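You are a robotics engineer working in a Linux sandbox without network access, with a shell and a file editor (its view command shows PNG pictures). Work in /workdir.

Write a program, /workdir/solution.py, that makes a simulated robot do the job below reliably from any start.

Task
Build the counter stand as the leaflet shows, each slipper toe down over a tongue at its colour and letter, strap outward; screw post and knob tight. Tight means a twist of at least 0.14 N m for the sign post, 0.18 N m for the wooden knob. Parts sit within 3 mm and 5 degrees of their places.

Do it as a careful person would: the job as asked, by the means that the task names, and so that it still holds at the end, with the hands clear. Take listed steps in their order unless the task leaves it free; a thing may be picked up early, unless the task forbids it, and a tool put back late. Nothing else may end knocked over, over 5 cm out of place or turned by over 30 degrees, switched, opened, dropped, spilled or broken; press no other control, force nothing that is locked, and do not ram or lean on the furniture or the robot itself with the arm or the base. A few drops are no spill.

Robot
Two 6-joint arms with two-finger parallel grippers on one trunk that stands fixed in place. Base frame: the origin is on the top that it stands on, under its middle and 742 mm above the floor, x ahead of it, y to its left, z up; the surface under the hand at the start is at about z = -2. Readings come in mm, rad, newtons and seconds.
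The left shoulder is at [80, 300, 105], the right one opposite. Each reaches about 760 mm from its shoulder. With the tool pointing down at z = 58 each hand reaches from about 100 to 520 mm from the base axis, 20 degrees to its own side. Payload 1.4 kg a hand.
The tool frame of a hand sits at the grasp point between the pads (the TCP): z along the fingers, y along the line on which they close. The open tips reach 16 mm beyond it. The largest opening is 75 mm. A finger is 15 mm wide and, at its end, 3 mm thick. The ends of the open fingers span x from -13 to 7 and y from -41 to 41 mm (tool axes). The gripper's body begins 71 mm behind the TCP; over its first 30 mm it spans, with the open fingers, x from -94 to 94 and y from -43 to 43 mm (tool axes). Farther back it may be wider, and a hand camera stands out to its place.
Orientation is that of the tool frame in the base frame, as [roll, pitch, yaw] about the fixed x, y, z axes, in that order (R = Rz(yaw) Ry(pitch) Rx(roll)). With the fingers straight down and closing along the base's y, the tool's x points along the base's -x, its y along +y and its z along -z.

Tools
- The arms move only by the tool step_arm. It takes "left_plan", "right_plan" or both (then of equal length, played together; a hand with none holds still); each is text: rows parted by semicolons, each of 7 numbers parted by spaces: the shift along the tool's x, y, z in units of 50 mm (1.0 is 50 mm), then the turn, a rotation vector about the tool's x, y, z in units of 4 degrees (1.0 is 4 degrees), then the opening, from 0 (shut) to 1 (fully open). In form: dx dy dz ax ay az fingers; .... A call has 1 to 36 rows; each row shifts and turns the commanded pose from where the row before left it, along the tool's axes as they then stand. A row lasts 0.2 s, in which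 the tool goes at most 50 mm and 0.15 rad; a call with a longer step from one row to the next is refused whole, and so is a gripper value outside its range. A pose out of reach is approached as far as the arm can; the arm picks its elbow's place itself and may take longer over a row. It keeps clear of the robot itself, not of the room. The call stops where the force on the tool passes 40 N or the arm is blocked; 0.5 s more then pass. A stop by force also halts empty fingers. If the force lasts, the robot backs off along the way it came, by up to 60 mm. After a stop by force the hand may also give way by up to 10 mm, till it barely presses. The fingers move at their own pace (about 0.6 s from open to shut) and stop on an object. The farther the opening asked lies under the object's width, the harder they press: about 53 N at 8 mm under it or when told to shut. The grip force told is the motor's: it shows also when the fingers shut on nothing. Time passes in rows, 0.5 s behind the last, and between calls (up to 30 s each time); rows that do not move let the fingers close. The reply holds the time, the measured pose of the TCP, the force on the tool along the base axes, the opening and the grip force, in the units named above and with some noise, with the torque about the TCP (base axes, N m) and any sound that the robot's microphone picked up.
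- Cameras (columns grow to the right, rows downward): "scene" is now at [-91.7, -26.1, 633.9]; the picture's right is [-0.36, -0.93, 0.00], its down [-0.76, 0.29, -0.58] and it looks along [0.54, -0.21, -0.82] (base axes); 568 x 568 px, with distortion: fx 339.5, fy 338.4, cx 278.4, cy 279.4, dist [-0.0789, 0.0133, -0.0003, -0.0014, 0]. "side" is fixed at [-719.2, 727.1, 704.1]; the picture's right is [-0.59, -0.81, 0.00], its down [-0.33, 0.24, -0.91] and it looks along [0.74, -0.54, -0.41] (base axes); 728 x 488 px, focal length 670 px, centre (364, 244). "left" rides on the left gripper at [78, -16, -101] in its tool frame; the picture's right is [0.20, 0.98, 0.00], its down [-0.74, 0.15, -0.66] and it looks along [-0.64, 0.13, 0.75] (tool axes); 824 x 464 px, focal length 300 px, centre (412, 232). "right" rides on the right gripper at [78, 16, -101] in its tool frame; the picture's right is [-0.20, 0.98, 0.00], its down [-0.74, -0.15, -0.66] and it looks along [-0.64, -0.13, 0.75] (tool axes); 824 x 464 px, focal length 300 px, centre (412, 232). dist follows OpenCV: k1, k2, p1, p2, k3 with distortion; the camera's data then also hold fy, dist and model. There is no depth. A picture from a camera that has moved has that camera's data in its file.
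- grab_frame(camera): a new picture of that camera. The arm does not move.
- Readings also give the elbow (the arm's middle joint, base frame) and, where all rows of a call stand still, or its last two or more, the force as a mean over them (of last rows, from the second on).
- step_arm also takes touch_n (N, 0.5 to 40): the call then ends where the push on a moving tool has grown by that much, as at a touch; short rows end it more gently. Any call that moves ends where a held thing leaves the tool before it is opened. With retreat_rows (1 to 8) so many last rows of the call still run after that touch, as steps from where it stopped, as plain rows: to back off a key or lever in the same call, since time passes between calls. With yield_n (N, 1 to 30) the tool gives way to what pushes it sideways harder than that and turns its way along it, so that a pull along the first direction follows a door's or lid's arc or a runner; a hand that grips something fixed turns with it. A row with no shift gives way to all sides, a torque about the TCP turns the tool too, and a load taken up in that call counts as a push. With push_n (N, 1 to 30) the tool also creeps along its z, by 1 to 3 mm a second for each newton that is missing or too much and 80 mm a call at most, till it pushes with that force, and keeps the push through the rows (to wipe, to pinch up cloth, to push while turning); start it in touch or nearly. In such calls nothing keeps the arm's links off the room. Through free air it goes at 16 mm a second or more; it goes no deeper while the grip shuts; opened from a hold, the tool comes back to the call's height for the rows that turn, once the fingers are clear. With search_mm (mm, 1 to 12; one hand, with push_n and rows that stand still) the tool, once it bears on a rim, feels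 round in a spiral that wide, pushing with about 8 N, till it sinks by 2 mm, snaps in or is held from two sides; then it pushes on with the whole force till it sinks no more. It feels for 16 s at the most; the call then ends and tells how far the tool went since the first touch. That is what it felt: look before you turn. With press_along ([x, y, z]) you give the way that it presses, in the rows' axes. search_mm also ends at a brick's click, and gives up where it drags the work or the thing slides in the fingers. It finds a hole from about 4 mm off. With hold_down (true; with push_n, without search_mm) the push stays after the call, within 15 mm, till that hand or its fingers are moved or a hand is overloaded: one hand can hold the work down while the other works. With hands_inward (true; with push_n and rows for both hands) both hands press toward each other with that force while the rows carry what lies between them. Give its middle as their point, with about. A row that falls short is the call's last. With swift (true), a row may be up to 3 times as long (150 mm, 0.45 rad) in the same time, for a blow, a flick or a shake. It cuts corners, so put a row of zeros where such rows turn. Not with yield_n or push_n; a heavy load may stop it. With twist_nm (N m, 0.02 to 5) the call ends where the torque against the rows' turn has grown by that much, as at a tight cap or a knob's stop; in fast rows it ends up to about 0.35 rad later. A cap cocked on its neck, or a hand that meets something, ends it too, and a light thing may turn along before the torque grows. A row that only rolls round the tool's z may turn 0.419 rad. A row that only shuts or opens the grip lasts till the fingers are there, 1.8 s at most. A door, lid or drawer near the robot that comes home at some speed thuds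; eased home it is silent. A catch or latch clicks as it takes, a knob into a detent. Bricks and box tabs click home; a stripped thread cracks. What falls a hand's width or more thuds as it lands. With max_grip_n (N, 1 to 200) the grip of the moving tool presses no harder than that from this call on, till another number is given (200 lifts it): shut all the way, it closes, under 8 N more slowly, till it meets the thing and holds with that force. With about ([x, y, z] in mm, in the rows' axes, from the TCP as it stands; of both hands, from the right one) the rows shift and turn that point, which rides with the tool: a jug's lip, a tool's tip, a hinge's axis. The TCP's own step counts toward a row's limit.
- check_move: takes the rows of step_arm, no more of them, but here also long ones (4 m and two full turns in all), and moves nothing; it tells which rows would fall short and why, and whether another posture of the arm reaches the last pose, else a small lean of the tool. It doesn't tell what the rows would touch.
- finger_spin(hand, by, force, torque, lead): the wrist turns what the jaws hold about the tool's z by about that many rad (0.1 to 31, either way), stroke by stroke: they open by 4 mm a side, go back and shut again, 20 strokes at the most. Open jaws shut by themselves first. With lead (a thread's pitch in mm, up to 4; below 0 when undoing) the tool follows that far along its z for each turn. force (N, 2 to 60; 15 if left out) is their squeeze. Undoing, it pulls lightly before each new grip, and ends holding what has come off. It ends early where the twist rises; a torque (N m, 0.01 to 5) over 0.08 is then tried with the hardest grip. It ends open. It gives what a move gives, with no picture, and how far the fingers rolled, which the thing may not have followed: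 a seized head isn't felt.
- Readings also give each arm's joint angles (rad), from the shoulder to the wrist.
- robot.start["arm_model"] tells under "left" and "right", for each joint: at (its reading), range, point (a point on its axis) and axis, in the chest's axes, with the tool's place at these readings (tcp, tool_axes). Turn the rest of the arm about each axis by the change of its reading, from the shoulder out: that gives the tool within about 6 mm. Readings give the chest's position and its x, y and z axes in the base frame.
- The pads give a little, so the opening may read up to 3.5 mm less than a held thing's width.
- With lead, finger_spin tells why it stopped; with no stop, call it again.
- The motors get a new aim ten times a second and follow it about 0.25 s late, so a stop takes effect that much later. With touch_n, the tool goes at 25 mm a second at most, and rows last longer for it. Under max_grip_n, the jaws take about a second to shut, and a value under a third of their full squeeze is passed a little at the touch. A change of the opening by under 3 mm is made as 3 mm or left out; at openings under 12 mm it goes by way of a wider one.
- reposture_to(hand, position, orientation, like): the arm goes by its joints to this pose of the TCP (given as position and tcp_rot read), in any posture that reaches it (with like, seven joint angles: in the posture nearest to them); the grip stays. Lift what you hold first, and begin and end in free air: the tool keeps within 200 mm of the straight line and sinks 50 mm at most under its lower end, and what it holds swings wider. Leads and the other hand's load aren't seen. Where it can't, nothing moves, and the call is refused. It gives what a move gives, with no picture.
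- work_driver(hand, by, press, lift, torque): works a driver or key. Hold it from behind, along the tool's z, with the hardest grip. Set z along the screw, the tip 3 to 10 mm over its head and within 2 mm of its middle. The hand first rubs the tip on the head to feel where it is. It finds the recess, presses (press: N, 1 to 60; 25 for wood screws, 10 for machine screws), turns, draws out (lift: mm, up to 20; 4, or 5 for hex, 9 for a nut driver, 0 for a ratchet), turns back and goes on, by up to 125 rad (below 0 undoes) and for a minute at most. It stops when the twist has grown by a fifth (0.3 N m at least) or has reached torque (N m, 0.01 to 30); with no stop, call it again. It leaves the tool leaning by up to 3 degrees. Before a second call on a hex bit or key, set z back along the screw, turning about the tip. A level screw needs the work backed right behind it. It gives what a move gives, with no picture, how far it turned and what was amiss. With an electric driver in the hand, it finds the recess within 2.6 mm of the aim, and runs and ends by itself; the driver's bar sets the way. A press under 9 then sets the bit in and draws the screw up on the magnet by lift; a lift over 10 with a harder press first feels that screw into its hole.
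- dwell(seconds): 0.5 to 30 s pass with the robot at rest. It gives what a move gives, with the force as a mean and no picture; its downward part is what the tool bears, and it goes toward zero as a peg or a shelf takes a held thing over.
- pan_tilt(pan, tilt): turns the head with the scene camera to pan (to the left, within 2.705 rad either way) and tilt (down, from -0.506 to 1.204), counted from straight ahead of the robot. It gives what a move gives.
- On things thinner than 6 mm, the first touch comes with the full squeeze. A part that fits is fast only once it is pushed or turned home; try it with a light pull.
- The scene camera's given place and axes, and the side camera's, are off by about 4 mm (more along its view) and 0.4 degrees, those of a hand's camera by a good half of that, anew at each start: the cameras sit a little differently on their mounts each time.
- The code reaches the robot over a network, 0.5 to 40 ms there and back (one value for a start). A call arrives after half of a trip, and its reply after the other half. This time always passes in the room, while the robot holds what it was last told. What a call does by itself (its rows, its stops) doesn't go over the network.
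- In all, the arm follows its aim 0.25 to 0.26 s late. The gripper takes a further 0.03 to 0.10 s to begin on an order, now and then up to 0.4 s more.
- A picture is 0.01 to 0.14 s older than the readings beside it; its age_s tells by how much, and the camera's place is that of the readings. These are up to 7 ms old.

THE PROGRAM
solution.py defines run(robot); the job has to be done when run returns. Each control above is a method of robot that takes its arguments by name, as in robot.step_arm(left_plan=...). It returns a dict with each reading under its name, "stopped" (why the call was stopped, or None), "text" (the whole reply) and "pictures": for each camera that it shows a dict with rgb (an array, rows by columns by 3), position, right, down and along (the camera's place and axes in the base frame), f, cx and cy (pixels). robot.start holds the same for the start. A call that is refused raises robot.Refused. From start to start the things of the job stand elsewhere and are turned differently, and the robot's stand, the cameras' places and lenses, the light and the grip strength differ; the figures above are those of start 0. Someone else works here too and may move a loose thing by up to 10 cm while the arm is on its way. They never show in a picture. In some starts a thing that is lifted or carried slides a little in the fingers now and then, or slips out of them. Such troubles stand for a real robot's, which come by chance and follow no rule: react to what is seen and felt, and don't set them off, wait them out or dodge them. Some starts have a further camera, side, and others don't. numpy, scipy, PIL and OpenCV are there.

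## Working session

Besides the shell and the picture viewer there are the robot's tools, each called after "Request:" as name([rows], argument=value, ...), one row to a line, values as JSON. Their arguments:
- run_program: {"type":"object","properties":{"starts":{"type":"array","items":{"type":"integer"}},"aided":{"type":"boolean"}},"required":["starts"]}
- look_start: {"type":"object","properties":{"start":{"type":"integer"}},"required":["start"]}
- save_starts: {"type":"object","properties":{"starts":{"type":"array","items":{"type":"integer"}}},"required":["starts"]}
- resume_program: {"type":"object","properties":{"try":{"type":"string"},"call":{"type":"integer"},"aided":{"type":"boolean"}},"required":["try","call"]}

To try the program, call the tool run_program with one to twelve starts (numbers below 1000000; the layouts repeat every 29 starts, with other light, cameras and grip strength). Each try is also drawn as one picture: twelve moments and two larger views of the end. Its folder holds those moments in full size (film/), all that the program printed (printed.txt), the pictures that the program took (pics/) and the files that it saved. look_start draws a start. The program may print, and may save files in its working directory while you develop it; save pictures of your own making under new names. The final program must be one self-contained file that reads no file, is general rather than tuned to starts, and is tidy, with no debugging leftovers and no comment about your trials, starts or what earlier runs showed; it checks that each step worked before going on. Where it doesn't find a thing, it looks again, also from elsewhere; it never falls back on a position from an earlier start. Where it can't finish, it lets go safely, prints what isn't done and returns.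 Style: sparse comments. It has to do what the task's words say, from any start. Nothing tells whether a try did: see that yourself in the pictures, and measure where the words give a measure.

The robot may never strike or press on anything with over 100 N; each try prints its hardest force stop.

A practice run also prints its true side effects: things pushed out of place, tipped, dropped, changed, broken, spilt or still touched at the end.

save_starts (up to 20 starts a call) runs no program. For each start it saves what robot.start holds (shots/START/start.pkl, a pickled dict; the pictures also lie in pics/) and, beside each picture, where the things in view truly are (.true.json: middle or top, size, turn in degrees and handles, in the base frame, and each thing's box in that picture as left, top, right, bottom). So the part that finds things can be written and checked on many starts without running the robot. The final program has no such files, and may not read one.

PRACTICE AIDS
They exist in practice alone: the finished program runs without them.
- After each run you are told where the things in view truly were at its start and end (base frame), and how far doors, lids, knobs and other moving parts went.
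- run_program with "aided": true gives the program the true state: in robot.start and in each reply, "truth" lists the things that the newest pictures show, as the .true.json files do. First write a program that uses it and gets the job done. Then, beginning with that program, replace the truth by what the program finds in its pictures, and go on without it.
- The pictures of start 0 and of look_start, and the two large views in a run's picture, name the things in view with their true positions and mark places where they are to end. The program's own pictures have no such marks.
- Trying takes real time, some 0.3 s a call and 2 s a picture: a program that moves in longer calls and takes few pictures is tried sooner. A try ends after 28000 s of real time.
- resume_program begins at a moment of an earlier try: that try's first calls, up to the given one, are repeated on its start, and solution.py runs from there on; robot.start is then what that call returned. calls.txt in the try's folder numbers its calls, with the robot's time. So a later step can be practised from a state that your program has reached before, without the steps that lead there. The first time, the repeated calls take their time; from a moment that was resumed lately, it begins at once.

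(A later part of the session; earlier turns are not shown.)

```bash
cd /workdir/dev; cat job.py
```

```text
# The leaflet's steps.

class Job(Carrier):
    def __init__(self, rig):
        super().__init__(rig)
        self.tongues, self.slippers = {}, {}

    def stand(self, k=0, r=0.0, z=0.0, turn=0.0):
        return self.rig.cal.base() @ pose(rz((60 * k + turn) * DEG), polar(60 * k * DEG) * r + z * UP)

    def hover(self, thing, goals, lo, hi, target=None):
        """Hold the thing over one of the goals with both cameras on it; lo and hi bound the part of it that matters."""
        for _ in range(3):
            goal, way = self.bring(thing, goals)
            arm = thing.hand
            low = goal.T @ inv(thing.grip)
            q = arm.chain.ik(np.array([shifted(low, goal.rise * UP), low, backed(low, way, 50)]))[0]
            self.travel(arm, q[0])
            self.watch(arm, at(thing.place, corners(lo, hi)), [thing.name, target and target.name], q)
            if target:
                self.rig.loosen(target, np.multiply(target.play[0], [0.6, 0.6, 0.1, 0.6, 0.4, 0.4]), target.play[1])
            self.check_held(thing, beside=target)
            if self.place_costs(arm, thing, inv(thing.grip)[None], np.array([thing.width]), [goal], 2)[0][0, 0] < 20:
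                return goal, way
        raise Trouble("the %s keeps shifting in the fingers" % thing.name)

    def move(self, thing, poses, pace):
        thing.hand.trace([T @ inv(thing.grip) for T in poses], pace)

    def mount(self, thing, T):
        """Measure where a part has come to rest on the stand."""
        thing.T, thing.mounted, thing.lost = T, True, False
        self.rig.loosen(thing, *thing.play)
        if not self.rig.observe(self.rig.arms, thing)[0] and not self.measure(thing, *thing.play):
            thing.mounted, thing.lost, thing.home = False, True, None
            raise Trouble("the %s did not stay in its place" % thing.name)
        note("MOUNTED", thing.name, untwist(inv(T) @ thing.T) * [1, 1, 1, 57, 57, 57])

    def set_tongue(self, k):
        goals = [self.goal(self.stand(k, SLOT_R, -17, turn), 38) for turn in (90, -90)]
        rack = self.rig.things["rack"]
        if k not in self.tongues or self.tongues[k] in rack.seats:
            self.tongues[k] = min(rack.seats, key=lambda tongue: self.pick_costs(tongue, goals)[0].min())
        if not self.tongues[k].mounted:
            self.insert(self.tongues[k], goals)
        self.rig.free_slots.remove(k)

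    def insert(self, tongue, goals):
        goal, way = self.hover(tongue, goals, [-18, 0, -18], [18, 0, 50])
        arm, tongue.home = tongue.hand, shifted(goal.T, -5 * UP)
        for attempt in range(10):
            mouth = shifted(goal.T, 17 * UP)
            self.move(tongue, [shifted(mouth, 9 * UP)], 5)
            arm.learn()
            self.check_held(tongue, STEADY)
            self.slot_in(tongue, shifted(goal.T, 17 * UP), attempt)
            note("slot", attempt, offset(tongue, mouth))
            if offset(tongue, mouth)[2] < -6:
                self.move(tongue, [shifted(mouth, -22 * UP)], 3)
                if offset(tongue, mouth)[2] < -13:
                    break
        else:
            raise Trouble("the %s does not go into its slot" % tongue.name)
        self.release(tongue, way)
        self.mount(tongue, shifted(goal.T, -5 * UP))

    def feel(self, thing, way, sides, attempt, within):
        """Lead the thing by way(side, size), a list of poses with the force to bear at each, as far as there is room."""
        arm = thing.hand
        space = arm.space(hand_balls(arm.gap))

        def fits(stages):
            q, room = arm.chain.ik(np.array([T for T, _ in stages]) @ inv(thing.grip))
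            return room.min() > 0 and space.clearance(q, 10).min() > 4

        for size in (1, 0.6, 0.25, 0):
            options = [way(side, size) for side in sides if not size or fits(way(side, size))]
            if options:
                poses, forces = zip(*options[attempt % len(options)])
                note("feel", size, len(options))
                self.move(thing, [shifted(poses[0], 4 * UP)], 7)
                trim = arm.settle(poses[0] @ inv(thing.grip), within, thing.grip[:3, 3], 4)
                return arm.trace([T @ inv(thing.grip) for T in poses[1:]], 2.2, forces[1:], thing.grip[:3, 3], trim)

    def slot_in(self, tongue, mouth, attempt):
        """Drag one corner across the slot till it drops in, slide it to the slot's end and set the tongue upright."""
        def way(side, size):
            u, v = side
            corner = pose(p=[18 * u, 2 * v, 0])
            return [(mouth @ pose(p=[x * u, y * v, z]) @ corner @ pose(ry(tilt * u * size * DEG) @ rx(-lean * v * size * DEG)) @ inv(corner),
                     mouth[:3, :3] @ np.multiply(force, [u * size, v * size, -1]))
                    for x, y, z, tilt, lean, *force in ((-5, -2.3, 4, 8, 10, 0, 0, 0), (-5, -2.3, 0, 8, 10, 0, 0, 0), (-5, -2.3, -1, 8, 10, 0, 0, 1),
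                                                        (-4, 0, -2, 8, 8, 0, 2, 1), (0, 0, -4, 8, 0, 2, 0.5, 1), (0, 0, -5, 0, 0, 1.5, 0, 1.5),
                                                        (0, 0, -11, 0, 0, 0, 0, 1.5))]

        self.feel(tongue, way, ((1, 1), (-1, -1), (1, -1), (-1, 1)), attempt, 2)

    def set_slipper(self, k):
        colour, foot = PLACES[k]
        if k not in self.slippers:
            pair = [t for t in self.rig.things.values() if isinstance(t, Slipper) and t.colour == colour]
            for slipper, side in zip(sorted(pair, key=lambda t: t.rightness), "LR"):
                self.slippers[PLACES.index((colour, side))] = slipper
                slipper.rightness = 99 if side == "R" else -99
                slipper.wear(side)
        if not self.slippers[k].mounted:
            self.hang(self.slippers[k], k)

    def hang(self, slipper, k):
        tongue = self.tongues[k]
        upright = pose(axes([1, 0, 0], -UP))
        goals = [self.goal(self.stand(k, 62, 82 + early) @ upright, 114 - early, cost)
                 for early, cost in ((0, 0), (15, 1.5), (30, 3), (45, 4.5))]
        goal, way = self.hover(slipper, goals, [-25, 20, 10], [25, 125, 25], tongue)
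        arm = slipper.hand

        def over(height, gap, lean=0.0):
            tip = at(inv(self.stand(k)), at(tongue.T, [0, 0, 122])) - [SLOT_R, 0, 100]
            toe = self.stand(k, SLOT_R, height) @ pose(ry(lean * DEG), tip * np.clip(height / 70, 0, 1))
            return toe @ upright @ pose(p=-at(slipper.strain, [0, 82, gap]))

        slipper.home = over(0, 20.5)
        for _ in range(5):
            self.move(slipper, [over(110, 25)], 4)
            arm.learn()
            self.check_held(slipper, STEADY, tongue)
            self.move(slipper, [over(103, 25), over(91, 25), over(83, 19), over(58, 19.5)], 2.5)
            miss = offset(slipper, over(58, 19.5))
            note("threading", miss, arm.force)
            self.check_held(slipper, STEADY, tongue)
            miss = at(inv(over(58, 19.5)), at(slipper.place, [0, 57, 20])) - [0, 57, 20]
            note("threaded", miss)
            if miss[1] > -8 and abs(miss[2]) < 7:
                break
            arm.line(shifted(arm.T, (50 + miss[1]) * UP), 5)
        else:
            raise Trouble("the %s does not go over its tongue" % slipper.name)
        height = 114 - goal.rise
        self.move(slipper, [over((58 + height) / 2, 20), over(height + 1, 20.5)], 4)
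        note("lowered", offset(slipper, over(0, 20.5)), arm.force)
        self.release(slipper, way)
        self.mount(slipper, over(0, 20.5))

    def seat(self, thing, goal, top, depth, target=None):
        """Tip the hole in the thing's underside onto the pin that ends top above the goal, then set the thing upright."""
        def way(side, size):
            tip, D = shifted(goal.T, top * UP), rz(side * DEG)
            size = size * (1 if target else 0.35)
            return [(tip @ pose(D @ ry(tilt * size * DEG) @ D.T, D @ [x * size, 0, z]), tip[:3, :3] @ D @ [-pull * size, 0, -push])
                    for x, z, tilt, pull, push in ((1.5, 3, 8, 0, 0), (1.5, -1, 8, 0, 0), (1.5, -2, 8, 0, 0.5), (0, -2, 8, 1.3, 0.5),
                                                   (0, -3, 0, 0.6, 1), (0, -6, 0, 0, 0.5))]

        for attempt in range(12):
            self.move(thing, [shifted(goal.T, (top + 8) * UP)], 4)
            thing.hand.learn()
            self.check_held(thing, STEADY, target)
            self.feel(thing, way, (0, 180, 90, 270), attempt, 0.8)
            note("seat", attempt, offset(thing, goal.T) - top * UP, thing.hand.force)
            if offset(thing, goal.T)[2] < top - depth + 0.5:
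                self.check_held(thing, STEADY, target)
                note("seated?", offset(thing, goal.T) - top * UP)
                if offset(thing, goal.T)[2] < top - depth and np.hypot(*offset(thing, goal.T)[:2]) < 1.2 * depth:
                    return
        raise Trouble("the %s does not go onto its pin" % thing.name)

    def arc(self, arm, thing, A, G, gap, widest=True):
        """The widest or the nearest range of turns about the axis of A through which the arm can carry the grasp G."""
        angles = np.arange(-360, 361, 6) * DEG
        turns = np.tile(np.eye(4), (len(angles), 1, 1))
        turns[:, :3, :3] = spin(2, angles)
        q, room = arm.chain.ik(A @ turns @ G)
        ok = room > (0.12 if widest else 0.03)
        if ok.any():
            ok[ok] = arm.space(hand_balls(gap, 9), [thing.name], True).clearance(q[ok], 14) > (12 if widest else 9)
        runs, count = ndimage.label(ok)
        spans = [angles[runs == k + 1] for k in range(count)]
        span = max(spans, key=lambda a: len(a) if widest else -np.abs(a).min(), default=[0.0])
        return span[-1], span[0]

    def swing(self, arm, A, G, to, pace=0.135, **options):
        """Carry the grasp round the axis of A to that angle; tells why it stopped, and the angle reached."""
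        def angle():
            return arm.turned + wrap(heading((inv(A) @ arm.T @ inv(G))[:3, 0]) - arm.turned)

        start = angle()
        stop = arm.through([A @ pose(rz(start + (to - start) * s)) @ G for s in eased(abs(to - start), pace)], **options)
        arm.turned = (start + to) / 2
        arm.turned = angle()
        return stop, arm.turned

    def make_room(self, arm, A, G, hi, lo):
        q = arm.chain.ik(np.array([A @ pose(rz(a)) @ G for a in np.linspace(hi, lo, 12)]))[0]
        if ball_gaps(*arm.balls(q), *arm.other.balls()).min() < 30:
            arm.other.park()

    def goals(self, thing):
        if isinstance(thing, Sign):
            return [self.goal(self.stand(z=192, turn=a), 76, 0 if a % 180 == 0 else 1.5) for a in range(0, 360, 30)]
        z = 6 if isinstance(thing, Post) else 248
        return [self.goal(self.stand(z=z, turn=a), 22, twist=70 * DEG) for a in range(0, 360, 15)]

    def start_thread(self, thing, depth, target=None):
        """Set the thing on its threaded pin, which enters it by depth, and turn it till it holds."""
        goal, way = self.hover(thing, self.goals(thing), [-13, -13, -110 if target else -20], [13, 13, 28 if target else 60], target)
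        arm = thing.hand
        for _ in range(4):
            self.seat(thing, goal, depth, 0.55 * depth, target)
            A, G = shifted(goal.T, -2 * UP), inv(thing.grip)
            hi, lo = self.arc(arm, thing, goal.T, G, thing.width + 12, False)
            self.make_room(arm, A, G, hi, lo)
            arm.turned, thing.mounted = 0, True
            self.swing(arm, A, G, hi, 0.1)
            self.swing(arm, A, G, lo, 0.1)
            before = offset(thing, goal.T)[2]
            arm.line(shifted(arm.T, 6.5 * UP), 2)
            thing.mounted = offset(thing, goal.T)[2] - before < 3
            note("thread", hi / DEG, lo / DEG, before, offset(thing, goal.T)[2] - before, arm.force)
            if thing.mounted:
                arm.anchor()
                arm.let_go()
                arm.jaws(thing.width + 18)
                thing.T = shifted(goal.T, -0.5 * UP)
                self.rig.cal.shake_base(1)
                self.swing(arm, goal.T, G, 0)
                return self.withdraw(arm, way)
            self.swing(arm, shifted(goal.T, (depth + 4) * UP), G, 0, 0.1)
        raise Trouble("the thread of the %s does not catch" % thing.name)

    def wrench(self, thing, A, height):
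        """The arm and grasp with the longest stroke round the thing, that stroke, and the angle and way to come in at."""
        options, width = [], thing.widths[0]
        for arm in self.rig.arms:
            for G, _, _ in fan([0, 0, height], [0, 1, 0], -UP, thing.swings, width):
                hi, lo = self.arc(arm, thing, A, G, width + 18)
                angles = np.linspace(hi, lo, 9)
                cost, ways = price(arm, thing, np.array([A @ pose(rz(a)) @ G for a in angles]), np.full(9, width + 8), 0)
                options.append((cost.min() / 20 + lo - hi, arm, G, hi, lo, angles[cost.argmin()], ways[cost.argmin()]))
        best = min(options, key=lambda option: option[0])
        if best[0] > -20 * DEG:
            raise Trouble("no room to turn the %s" % thing.name)
        return best[1:]

    def screw(self, thing, home, height, torque, firm):
        """Run the thing down till it stops at the torque, give it a firm last twist, and feel that it holds the torque."""
        rig, gap = self.rig, thing.widths[0] + 18
        start = at(inv(self.stand()), thing.T[:3, 3])[2]
        arm, G, hi, lo, entry, way = self.wrench(thing, self.stand(z=home + 1), height)
        note("SCREW", arm.name, G[:3, 2], G[2, 0], hi / DEG, lo / DEG, entry / DEG, start)
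        A = self.stand(z=start)
        self.make_room(arm, A, G, hi, lo)
        arm.opening, arm.turned = gap, entry
        self.approach(arm, A @ pose(rz(entry)) @ G, way)
        rig.loosen(thing, *thing.play)
        rig.observe([arm], thing)
        arm.line(self.stand(z=start) @ pose(rz(entry)) @ G, 10)

        def stroke(length, pace, limit):
            self.swing(arm, A, G, hi)
            arm.learn()
            arm.grip(200, 2)
            if abs(arm.gap - thing.widths[0]) > 6:
                raise Trouble("the fingers miss the %s" % thing.name)
            stop, reached = self.swing(arm, A, G, max(hi - length, lo), pace, twist_nm=limit)
            note("stroke", turns, limit, stop and stop[:60], (hi - reached) / DEG, arm.gap, arm.torque, arm.force)
            arm.jaws(gap)
            return "torque" in (stop or ""), hi - reached

        turns, tight = 0.0, False
        while not tight and turns < 10:
            A = self.stand(z=max(home, start - 1.25 * turns))
            stopped, angle = stroke(np.pi, 0.135, torque)
            turns += max(angle, 1) / (2 * np.pi)
            if stopped:
                stroke(25 * DEG, 0.03, firm)
                tight = stroke(20 * DEG, 0.03, torque)[0]
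        self.swing(arm, A, G, entry)
        self.withdraw(arm, way)
        rig.cal.shake_base(2)
        self.mount(thing, self.stand(z=home))
        if not tight or at(inv(self.stand()), thing.T[:3, 3])[2] > home + 2.5:
            raise Trouble("the %s does not get tight" % thing.name)

    def thread_sign(self, sign, post):
        goal, way = self.hover(sign, self.goals(sign), [-40, -10, -110], [40, 10, 50], post)
        sign.home = shifted(goal.T, -2 * UP)
        self.seat(sign, goal, 59, 3.5, post)
        for _ in range(8):
            z = offset(sign, goal.T)[2]
            note("sign down", offset(sign, goal.T), sign.hand.force)
            if z < 2:
                break
            rocking = [goal.T @ pose(rot(polar(a) * 1.5 * DEG * (a < 6)), max(z - 3.5 * a, -2) * UP) for a in np.arange(1, 5) * np.pi / 2]
            self.move(sign, rocking, 3)
        self.release(sign, way)
        self.mount(sign, shifted(goal.T, -2 * UP))

    def skew(self, sign):
        return wrap(2 * heading((inv(self.stand()) @ sign.T)[:3, 0])) / 2

    def align_sign(self, sign):
        rig = self.rig
        for _ in range(8):
            off = self.skew(sign)
            note("sign off", off / DEG)
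            if abs(off) < 1.5 * DEG:
                return
            for share in (1, 0.5, 0.25):
                stages = [sign.T @ pose(rz(-off * share * s)) for s in (0, 0.5, 1)]
                prices = [[price(arm, sign, T @ sign.grasps, sign.widths, 0) for T in stages] for arm in rig.arms]
                total = np.array([sum(cost for cost, _ in p) for p in prices]) + sign.costs + np.where(sign.widths > 30, np.inf, 0)
                if np.isfinite(total.min()):
                    break
            else:
                break
            k, g = np.unravel_index(total.argmin(), total.shape)
            arm, G = rig.arms[k], sign.grasps[g]
            arm.opening = opening(20)
            self.approach(arm, sign.T @ G, prices[k][0][1][g])
            rig.observe([arm], sign)
            A = sign.T
            if self.close_on(arm, A @ G, prices[k][0][1][g], 20, sign):
                arm.turned = 0
                sign.T = A @ pose(rz(self.swing(arm, A, G, -off * share, 0.06)[1]))
                arm.jaws(opening(20))
                self.withdraw(arm, prices[k][2][1][g])
            self.mount(sign, sign.T)
        raise Trouble("the sign is not square to its place")

    def clear_way(self):
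        """Move the sign and the knob now if the slippers on the stand would keep the hands from them."""
        for thing in (self.rig.things[name] for name in ("sign", "knob")):
            with suppress(Trouble):
                for _ in range(3):
                    if not thing.hand and not thing.lost and self.prospect(thing, thing.T, [thing.costs] * 2) > MAKESHIFT + 5:
                        self.take(thing, self.goals(thing))
            if thing.hand:
                self.put_down(thing, self.goals(thing))

    def set_post(self):
        post = self.rig.things["post"]
        if not post.mounted:
            self.start_thread(post, 6)
        self.screw(post, 0, 174, 0.18, 0.3)

    def set_sign(self):
        sign = self.rig.things["sign"]
        if not sign.mounted:
            self.thread_sign(sign, self.rig.things["post"])
        self.align_sign(sign)

    def set_knob(self):
        knob, sign = self.rig.things["knob"], self.rig.things["sign"]
        if not knob.mounted:
            self.start_thread(knob, 3, sign)
        for _ in range(3):
            self.screw(knob, 240, 24, 0.21, 0.26)
            self.mount(sign, sign.T)
            if abs(self.skew(sign)) < 3.2 * DEG:
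                return
            self.align_sign(sign)
        raise Trouble("the sign turns with the knob")

    def steps(self):
        yield "looking over the table", self.survey, ()
        for k in sorted(range(6), key=lambda k: -self.stand(k, SLOT_R)[0, 3]):
            yield "the tongue at %s %s" % PLACES[k], self.set_tongue, (k,)
        yield "making room round the stand", self.clear_way, ()
        for k in sorted(range(6), key=lambda k: ((k // 2 + 1) % 3, -self.stand(k, SLOT_R)[0, 3])):
            yield "the slipper at %s %s" % PLACES[k], self.set_slipper, (k,)
        yield "the post", self.set_post, ()
        yield "the sign", self.set_sign, ()
        yield "the knob", self.set_knob, ()

    def recover(self):
        """Free the hands, and see where a part that has left them has got to."""
        for arm in self.rig.arms:
            if arm.held and arm.held.mounted:
                arm.let_go()
            for _ in range(2):
                if arm.space().clearance(arm.q)[0] < 4:
                    if not arm.held:
                        arm.jaws(max(arm.opening, arm.gap + 10))
                    self.withdraw(arm, int(bool(arm.held)))
        for thing in self.loose():
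            if thing.lost and thing.source is not None:
                last, source, thing.source = thing.T, thing.source, None
                if thing.home is not None and np.hypot(*(last - thing.home)[:2, 3]) < 15:
                    with suppress(Trouble):
                        self.mount(thing, thing.home)
                elif np.hypot(*(last - source)[:2, 3]) < 15 and not thing.fallen:
                    thing.T, thing.lost = source, False
                    thing.lost = not self.measure(thing, [2, 2, 1, 1.5, 1.5, 3])
                if thing.lost:
                    thing.fallen = True
                    thing.T = pose(p=[*at(last, thing.middle)[:2], self.level(thing, last[:3, 3]) + 20]) @ pose(thing.rests[-1][:3, :3]) @ pose(p=-thing.middle)

    def attempt(self, step, arguments):
        for k in range(6):
            try:
                if k:
                    self.recover()
                for arm in self.rig.arms:
                    if k in (2, 4) and arm.held:
                        self.put_down(arm.held)
                return step(*arguments)
            except (Trouble, self.rig.robot.Refused) as trouble:
                note("TROUBLE", trouble)
                reason = str(trouble)
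        return reason

    def clear_hands(self):
        with suppress(Trouble, self.rig.robot.Refused):
            self.recover()
        for arm in sorted(self.rig.arms, key=lambda arm: not arm.held):
            with suppress(Trouble, self.rig.robot.Refused):
                if arm.held:
                    self.put_down(arm.held)
                arm.park()


def run(robot):
    job, reason = Job(Rig(robot)), None
    for name, step, arguments in job.steps():
        reason = reason or job.attempt(step, arguments)
        if reason:
            print("Not done:", name)
    job.clear_hands()
    print("Stopped: " + reason if reason else "The stand is built.")
```

```bash
cd /workdir/dev; cat carry.py
```

```text
# Taking a part, passing it from hand to hand where the grip does not suit its place, and watching it.

STEADY = (0.6, 0.2, 0.6, 0.4, 1.5, 0.4)


class Goal:
    """A pose on the stand, reached straight down from rise above it, with room for a clockwise twist there."""

    def __init__(self, base, T, rise, cost, twist):
        self.base, self.local, self.rise, self.cost, self.twist = base, inv(base()) @ T, rise, cost, twist

    @property
    def T(self):
        return self.base() @ self.local


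def offset(thing, T):
    return at(inv(T), thing.place[:3, 3])


def opening(width):
    return min(width + (12 if width < 10 else 16), 75)


def backed(W, way, far):
    """Tool poses drawn back along the fingers (way 0), straight up (1), or between the two."""
    d = way * UP - (1 - way) * W[..., :3, 2]
    out = W.copy()
    out[..., :3, 3] += far * d / (np.linalg.norm(d, axis=-1, keepdims=True) + 1e-9)
    return out


def price(arm, thing, W, widths, rise, lenient=0):
    """Cost of each tool pose for taking or leaving the thing there, and the best way to back off."""
    best, ways = np.full(len(W), np.inf), np.zeros(len(W))
    for way in (0, 0.5, 1):
        q, room = arm.chain.ik(np.stack([W, backed(W, 1, rise / 2), backed(W, 1, rise), backed(W, way, 36)], 1))
        room, clear = room.min(1) + 0.012 * lenient, np.zeros(len(W))
        todo = (room > 0.01) & np.isinf(best) & (way == 0 or thing.name != "post")
        for width in np.unique(widths[todo]):
            i = np.flatnonzero(todo & (widths == width))
            space = arm.space(hand_balls(min(width + 10, 75), 7), [thing.name], True)
            gaps = space.gaps(q[i].reshape(-1, 6), 25).reshape(len(i), 4, 2, -1)
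            gaps[:, :, 1, -2 * len(FINGER_BALLS):] = 8 + 8 * (gaps[:, :, 1, -2 * len(FINGER_BALLS):] - 8)
            clear[i] = gaps.min((1, 2, 3)) + lenient
        ok = todo & (clear > 8)
        best[ok], ways[ok] = 0.12 / (room[ok] + 0.03) + 5 / (clear[ok] - 5.5) + 0.3 * way, way
    return best, ways


class Carrier(Scout):
    HANDOVER = 3.0

    def goal(self, T, rise, cost=0.0, twist=0.0):
        return Goal(self.rig.cal.base, T, rise, cost, twist)

    def place_costs(self, arm, thing, G, widths, goals, lenient=0):
        W = np.concatenate([goal.T @ G for goal in goals])
        rise, widths = np.repeat([goal.rise for goal in goals], len(G))[:, None], np.tile(widths, len(goals))
        cost, ways = price(arm, thing, W, widths, rise, lenient)
        for share, forfeit in ((0.5, np.inf), (1, 3), (1.5, 1), (2, 0.5)) if goals[0].twist else ():
            ok = np.isfinite(cost)
            W = np.concatenate([goal.T @ pose(rz(-goal.twist * share)) @ G for goal in goals])
            cost[ok] += np.where(np.isinf(price(arm, thing, W[ok], widths[ok], 0, lenient)[0]), forfeit, 0)
        return cost.reshape(len(goals), -1) + [[goal.cost] for goal in goals], ways.reshape(len(goals), -1)

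    def sharing(self, thing, G, width):
        """Cost of each of the thing's grasps for a second hand, while one holds it by G."""
        if not hasattr(thing, "hands"):
            hands = [np.vstack([hand_balls(opening(w)), PALM_BALLS - [0, 0, 40, 0]]) for w in thing.widths]
            thing.hands = np.array([at(g, h[:, :3]) for g, h in zip(thing.grasps, hands)]), hands[0][:, 3]
        first = hand_balls(opening(width))
        facing = thing.grasps[:, :3, 2] @ G[:3, 2]
        cost, i = np.full(len(facing), np.inf), np.flatnonzero((facing < 0.5) & (thing.costs < MAKESHIFT))
        clear = ball_gaps(thing.hands[0][i], thing.hands[1], at(G, first[:, :3]), first[:, 3]).min((1, 2), initial=40)
        cost[i] = np.where(clear > 9, 8 / np.maximum(clear - 5, 1) + np.maximum(facing[i], 0) * 3, np.inf)
        return cost + self.HANDOVER

    def values(self, thing, goals, depth):
        """For each arm and grasp, the cost of getting the thing to a goal with at most depth handovers."""
        some, like = thing.kinds
        values = [self.place_costs(arm, thing, thing.grasps[some], thing.widths[some], goals)[0].min(0)[like] + thing.costs
                  for arm in self.rig.arms]
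        if depth and not hasattr(type(thing), "pairs"):
            type(thing).pairs = np.array([self.sharing(thing, G, w) for G, w in zip(thing.grasps, thing.widths)])
        for _ in range(depth):
            values = [np.minimum(values[k], (thing.pairs + values[1 - k]).min(1) + thing.costs) for k in (0, 1)]
        return values

    def bring(self, thing, goals):
        """Get the thing into a hand that can set it at one of the goals; gives that goal and the way to back off."""
        for _ in range(9):
            if not thing.hand:
                self.take(thing, goals)
                continue
            cost, ways = self.place_costs(thing.hand, thing, inv(thing.grip)[None], np.array([thing.width]), goals)
            k = int(cost.argmin())
            note("bring", thing.name, thing.hand.name, cost.min())
            if cost.min() < 6 or not self.hand_over(thing, goals, cost.min()):
                if np.isfinite(cost.min()):
                    return goals[k], ways[k, 0]
                self.put_down(thing, goals)
        raise Trouble("no way to bring the %s to its place" % thing.name)

    def pick_costs(self, thing, goals):
        """Cost of the whole way to a goal for each arm and first grasp, and the ways to approach."""
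        costs, ways = zip(*(price(arm, thing, thing.T @ thing.grasps, thing.widths, thing.lift) for arm in self.rig.arms))
        for depth in (0, 2):
            total = np.array(costs) + np.minimum(self.values(thing, goals, depth), MAKESHIFT + thing.costs) + thing.misses
            if total.min() < 7:
                break
        return total, np.array(ways)

    def take(self, thing, goals):
        rig, rack = self.rig, self.rig.things["rack"]
        holder = rack if thing in rack.seats else thing
        self.glance(holder)
        self.make_sure(holder)
        total, ways = self.pick_costs(thing, goals)
        k, g = np.unravel_index(total.argmin(), total.shape)
        if thing.pad and holder is thing and total[k, g] > MAKESHIFT and thing.drags < 5 and self.drag(thing, goals):
            return
        if np.isinf(total[k, g]):
            holder.rough = True
            raise Trouble("neither hand can take the %s" % thing.name)
        arm, G, width, way = rig.arms[k], thing.grasps[g], thing.widths[g], ways[k, g]
        note("TAKE", thing.name, arm.name, "grasp", g, G[:3, 3], G[:3, 2], width, "cost", total[k, g], way)
        arm.opening = opening(width)
        arm.gap = max(arm.gap, arm.opening)
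        planned = thing.T @ G
        self.approach(arm, planned, way)
        if self.glance(holder):
            return
        view = arm.look()
        rig.sight_base(view)
        rig.loosen(thing, [4, 4, 1.5, 2, 2, 5] if thing.fallen else thing.spread, thing.level_axes(thing.T))
        thing.misses[k] += 0.7 * (np.abs(thing.grasps - G).max((1, 2)) < 0.4)
        fit = rig.sight(thing, view, 0.7)
        if not fit.ok and fit.shown > 30:
            holder.rough = True
            return
        W = thing.T @ G
        if apart(W, planned)[0] > 12 or np.isinf(price(arm, thing, W[None], np.array([width]), thing.lift, 2)[0][0]):
            return
        flat = np.ptp(at(thing.T, thing.points)[:, 2]) < 6
        squaring, width = thing.gripped(G, width)
        if self.close_on(arm, shifted(W, -3 * flat * UP), way, width, thing):
            rack.fill({tongue: seat for tongue, seat in rack.seats.items() if tongue is not thing})
            self.attach(thing, arm, width, thing.T @ squaring)
            thing.source, thing.misses = thing.T, 0 * thing.misses
            arm.line(shifted(arm.T, thing.lift * thing.rising()), 9)
            if total[k, g] > MAKESHIFT:
                self.put_down(thing, goals)

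    def approach(self, arm, W, way):
        poses = np.array([backed(W, way, far) for far in (60, 48, 36)])
        q, room = arm.chain.ik(poses)
        if ball_gaps(*arm.balls(np.vstack([q, arm.chain.ik(W)[0]])), *arm.other.balls()).min() < 50 and not arm.other.held:
            arm.other.park()
        self.travel(arm, q[np.argmax(np.where(room > 0, arm.space().clearance(q, 14), -99))])

    def travel(self, arm, q):
        if not arm.other.held and not arm.space().path(arm.q, q, 20, 25):
            arm.other.park()
        arm.goto(q)

    def close_on(self, arm, W, way, width, thing):
        start, wide = arm.T, arm.opening
        stop = arm.trace([backed(W, way, 30), backed(W, way, 1.5)], 10)
        miss = at(inv(W), arm.T[:3, 3])
        if not stop and (abs(miss[1]) > 1 or np.linalg.norm(miss) > 2):
            stop = arm.line(W, 2)
        if not stop:
            arm.grip(thing.squeeze, 2 if thing.squeeze > 20 else 9)
        note("closed", arm.gap, width, arm.squeeze, miss, untwist(inv(W) @ arm.T) * [1, 1, 1, 57, 57, 57])
        if not stop and max(width - thing.give, 0.3 * width) < arm.gap < width + 5:
            return True
        arm.jaws(wide)
        arm.line(start)
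        return False

    def attach(self, thing, arm, width, T):
        thing.hand, thing.width, thing.grip, arm.held = arm, width, inv(arm.T) @ T, thing
        thing.squash(inv(thing.grip), min(arm.gap / width, 1))

    def check_held(self, thing, spread=(2, 1, 2, 1.5, 3, 1.5), beside=None):
        rig = self.rig
        thing.squash(inv(thing.grip), min(thing.hand.gap / thing.width, 1))
        views = [thing.hand.look(), thing.hand.other.look()]
        for view in views:
            rig.sight_base(view)
            if beside:
                rig.sight(beside, view)
        for spread in (spread, (6, 1, 6, 3, 10, 3)):
            rig.loosen(thing, spread)
            fits = [rig.sight(thing, view) for view in views]
            if any(fit.ok for fit in fits) and all(fit.ok or fit.shown < 30 for fit in fits):
                return
        if not any(fit.ok for fit in fits):
            if thing.hand.gap < 0.3 * thing.width:
                thing.hand.lose()
            raise Trouble("the %s is not in the hand as expected" % thing.name)

    def release(self, thing, way, gap=None):
        arm = thing.hand
        arm.let_go()
        arm.jaws(gap or min(thing.width + 10, 75))
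        self.withdraw(arm, way)

    def withdraw(self, arm, way):
        start, shares = arm.T, (0.3, 0.6, 1, 1, 1)
        anywhere = [shifted(start, 45 * unit(d)) for d in self.rig.rng.normal(size=(120, 3))]
        for poses in ([backed(start, way, far) for far in (36, 48, 60)], anywhere):
            q, room = arm.chain.ik(np.array([[blend(start, T, s) for s in shares] for T in poses]))
            clear = arm.space().clearance(q.reshape(-1, 6), 12).reshape(room.shape).sum(1)
            if room.min(1).max() > -0.02:
                return arm.line(poses[np.argmax(np.where(room.min(1) > -0.02, clear, -np.inf))], 12)

    def put_down(self, thing, goals=None):
        """Lay what a hand holds on a free spot from which it can be brought to the goals; the knob may go on the rack."""
        rig, arm, rack, n = self.rig, thing.hand, self.rig.things["rack"], 3000
        rests = rig.rng.integers(isinstance(thing, Post) * 2, len(thing.rests), n)
        T = np.tile(np.eye(4), (n, 1, 1))
        T[:, :3, :3] = spin(2, rig.rng.uniform(0, 2 * np.pi, n))
        T[:, :3, 3] = rig.rng.uniform([140, -560, rig.floor + 1], [520, 560, rig.floor + 1], (n, 3))
        raised = (np.arange(n) < 600) & (rests == 0) & isinstance(thing, Knob) & (not rack.seats)
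        T[raised, :3, 3] = at(rack.T, np.outer(rig.rng.integers(-2, 3, raised.sum()), [0, 40, 0]) + 23 * UP)
        T = T @ np.array([pose(p=at(rest, thing.middle) * [-1, -1, 0]) @ rest for rest in thing.rests])[rests]
        room = np.where(raised, 11, self.room(thing, T))
        cost, ways = price(arm, thing, T @ inv(thing.grip), np.full(n, thing.width), 30, 2)
        cost += np.where(room > 10, 40 / np.maximum(room, 1), np.inf) + 4 * (rests > 0)
        spots = np.argsort(cost + rig.rng.uniform(0, 2, n) - 3.5 * raised)[:min(np.isfinite(cost).sum(), 80)]
        if not len(spots):
            raise Trouble("no room to put the %s down" % thing.name)
        values = self.values(thing, goals, 2) if goals else ()
        for k in spots if goals else ():
            cost[k] += self.prospect(thing, T[k], values)
        k = spots[cost[spots].argmin()]
        note("PUT DOWN", thing.name, T[k, :3, 3], rests[k], cost[k])
        self.travel(arm, arm.chain.ik(shifted(T[k], 30 * UP) @ inv(thing.grip))[0])
        arm.line(shifted(T[k], -2 * UP) @ inv(thing.grip), 5)
        self.release(thing, ways[k])
        thing.T[2, 3] = T[k, 2, 3] - 1
        thing.rough, thing.fallen = not raised[k], rests[k] > 0 or isinstance(thing, Tongue)

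    def drag(self, thing, goals):
        """Draw a flat thing that no hand can take to a better spot with the tips of the shut fingers; it trails behind them."""
        rig, n, best = self.rig, 3000, (np.inf,)
        ways = rig.rng.uniform(-120, 120, (n, 3)) * [1, 1, 0]
        top = at(thing.T, thing.pad) + 100 * UP
        top[2] -= min(ray_entry(solid, top, -UP[None], 0)[0] for solid in thing.solids(thing.T))
        askew = wrap(heading(top - at(thing.T, thing.middle)) - np.arctan2(ways[:, 1], ways[:, 0]))
        T = np.tile(np.eye(4), (3, n, 1, 1))
        for S, share in zip(T, (0.4, 0.7, 1)):
            S[:, :3, :3] = spin(2, 2 * np.arctan(np.tan(askew / 2) * np.exp(-share * np.linalg.norm(ways, axis=1) / 130)) - askew)
            S[:, :3, 3] = top + share * ways
        T = T @ shifted(thing.T, -top)
        room, values, hand = self.room(thing, T).min(0), self.values(thing, goals, 2), hand_balls(0)
        W = np.tile(np.eye(4), (5, n, 1, 1))
        W[..., :3, :3] = R = Rot.from_euler("ZYZ", rig.rng.uniform([0, 115, 0], [360, 180, 360], (n, 3)) * DEG).as_matrix()
        tip = hand[(R[:, 2] @ hand[:, :3].T - hand[:, 3]).argmin(1)]
        for S, (share, rise) in zip(W, ((0, 30), (0, 0), (0.5, 0), (1, 0), (1, 30))):
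            S[:, :3, 3] = top + share * ways + (rise + tip[:, 3:]) * UP - np.einsum("nij,nj->ni", R, tip[:, :3])
        for arm in (arm for arm in rig.arms if not arm.held):
            (q, reach), space = arm.chain.ik(W), arm.space(hand_balls(0, 12), [thing.name], True)
            for k in np.flatnonzero((reach.min(0) > 0.05) & (tip[:, 2] > 5) & (room > min(15, self.room(thing, thing.T))))[:150]:
                clear = space.clearance(q[:, k], 30).min()
                if clear > 10:
                    cost = self.prospect(thing, T[2, k], values) + 40 / (clear - 5) + 60 / (max(room[k], 0) + 5) + abs(np.linalg.norm(ways[k]) - 80) / 15
                    best = min(best, (cost + np.linalg.norm(T[2, k, :3, 3] - arm.chain.foot) / 50, k, arm))
        if np.isinf(best[0]):
            return False
        _, k, arm = best
        note("DRAG", thing.name, arm.name, best[0], ways[k], W[0, k, :3, 2], thing.T[:3, 3], T[2, k, :3, 3], heading(thing.T[:3, 1]), heading(T[2, k, :3, 1]))
        arm.grip(20)
        self.approach(arm, W[1, k], 1)
        arm.trace([W[0, k], W[1, k]], 8)
        arm.trace([W[1, k], W[3, k], W[3, k], W[4, k]], 6, np.outer([3, 3, 0, 0], -UP) + np.outer([0, 2.5, 0, 0], unit(ways[k])))
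        thing.T, thing.rough, thing.drags = T[2, k], True, thing.drags + 1
        return True

    def room(self, thing, T):
        """How far the thing at these poses is from all others, and from the end of what is known to be table."""
        P = thing.cloud[:, :3] @ np.swapaxes(T[..., :3, :3], -1, -2) + T[..., None, :3, 3]
        solids = self.rig.arms[0].space(ignore=[thing.name]).solids
        inside = 30 - (P[..., :2] @ self.rig.table[:, :2].T + self.rig.table[:, 2]).max((-1, -2))
        return np.min([inside] + [(solid_distance(s, P) - thing.cloud[:, 3]).min(-1) for s in solids], 0)

    def prospect(self, thing, T, values):
        """Cost of taking the thing from T once the stand is full."""
        self.rig.fixed["slippers"] = [drum(self.rig.cal.base(), 114, 0, 166)]
        costs = [(price(arm, thing, T @ thing.grasps, thing.widths, thing.lift)[0] + v).min() for arm, v in zip(self.rig.arms, values)]
        del self.rig.fixed["slippers"]
        return min(50, *costs)

    def meetings(self, thing, G):
        """Postures in which the hand that has the thing offers it so that the other can take it by G, best first."""
        giver, taker, rng, n = thing.hand, thing.hand.other, self.rig.rng, 12000
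        T = np.tile(np.eye(4), (n, 1, 1))
        T[:, :3, :3] = Rot.random(n, rng).as_matrix()
        T[:, :3, 3] = rng.uniform([170, -130, 110], [480, 130, 380], (n, 3)) - T[:, :3, :3] @ thing.middle
        back = pose(p=[0, 0, -55])
        (qa, ra), (qb, rb) = (arm.chain.ik(np.stack([T @ g, T @ g @ back], 1)) for arm, g in ((giver, inv(thing.grip)), (taker, G)))
        room = np.minimum(ra.min(1), rb.min(1))
        cost = 0.25 / np.maximum(room, 0.01) + travel(qa[:, 0], giver.q) / 900 + T[:, 2, 3] / 300
        found = []
        spaces = [giver.space(alone=True), taker.space(hand_balls(75), alone=True)]
        for i in [i for i in np.argsort(cost)[:120] if room[i] > 0.08]:
            if min(space.clearance(q[i], 31).min() for space, q in zip(spaces, (qa, qb))) > 30:
                both = [arm_balls(arm.chain, q[i, 0], PALM_BALLS[:2]) for arm, q in ((giver, qa), (taker, qb))]
                if ball_gaps(both[0][0], wary(both[0][1]), both[1][0], wary(both[1][1])).min() > 25:
                    found.append((cost[i], qa[i, 0]))
                    break
        return found

    def hand_over(self, thing, goals, limit):
        rig, giver, taker = self.rig, thing.hand, thing.hand.other
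        total = self.sharing(thing, inv(thing.grip), thing.width) + self.values(thing, goals, 1)[rig.arms.index(taker)]
        best = (limit + 1, None, None)
        for g in np.argsort(total)[:40]:
            if total[g] + 1.5 < best[0]:
                best = min([best] + [(total[g] + cost, g, q) for cost, q in self.meetings(thing, thing.grasps[g])], key=lambda b: b[0])
        _, g, q = best
        if g is None:
            return False
        G, width = thing.grasps[g], thing.widths[g]
        note("PASS", thing.name, "to", taker.name, g, G[:3, 3], G[:3, 2], width, total[g], best[0])
        if ball_gaps(*giver.balls(q), *taker.balls()).min() < 40:
            taker.park()
        self.travel(giver, q)
        taker.opening = opening(width + 4)
        taker.gap = max(taker.gap, taker.opening)
        taker.goto(taker.chain.ik(backed(thing.place @ G, 0, 55))[0])
        self.check_held(thing)
        T = thing.place
        if np.isinf(self.sharing(thing, inv(thing.grip), thing.width - 8)[g]) or taker.chain.ik(T @ G)[1] < 0:
            return True
        if self.close_on(taker, T @ G, 0, width, thing):
            giver.held = None
            if thing.squeeze < 20:
                for arm, force in ((taker, 14), (giver, 3), (giver, 1)):
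                    arm.grip(force)
                giver.jaws(thing.width + 2)
            giver.jaws(opening(thing.width))
            if thing.squeeze < 20:
                taker.grip(thing.squeeze)
            self.attach(thing, taker, width, T)
            giver.line(backed(giver.T, 0, 55), 14)
            self.check_held(thing)
        return True

    def watch(self, arm, points, names, postures, facing=None):
        """Bring the idle hand's camera to where it sees the points from another side than the working hand's does."""
        rig, watcher, middle = self.rig, arm.other, np.mean(points, 0)
        own, (P, r) = unit(middle - arm.camera()[:3, 3]), arm.balls(np.array(postures))
        avoid = P, r + 25
        q, C = (a[:900] for a in watcher.viewpoints(points, 140, 480, 0, 70, count=20000))
        room = watcher.space()
        room.other = avoid
        q, C = np.vstack([watcher.q, q]), np.vstack([[watcher.camera()], C])
        free = np.concatenate([room.clearance(some, 27) > 26 for some in np.array_split(q, len(q) // 60 + 1)])
        stay, free[0] = free[0] and watcher.frames(points), True
        q, eyes = q[free], C[free, :3, 3]
        far = np.linalg.norm(middle - eyes, axis=1)
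        rays = (middle - eyes) / far[:, None]
        cost = far / 150 + 2.5 * (rays @ own) ** 2 + travel(q, watcher.q) / 1500
        if facing is not None:
            cost += 3 * np.maximum(0.4 - np.abs(rays @ facing), 0)
        cost[0] += -0.8 if stay else 99
        body = arm_balls(arm.chain, arm.q, hand_balls(arm.gap))
        order = np.argsort(cost)[:150]
        q, cost = q[order], cost[order] + [5 * (1 - rig.visible(eye, points, body, names).mean()) for eye in eyes[order]]
        note("watch", len(free), free.sum(), cost.min())
        if not (stay and order[cost.argmin()] == 0) and not watcher.take_best(q[order != 0], cost[order != 0], 24):
            watcher.park()
```

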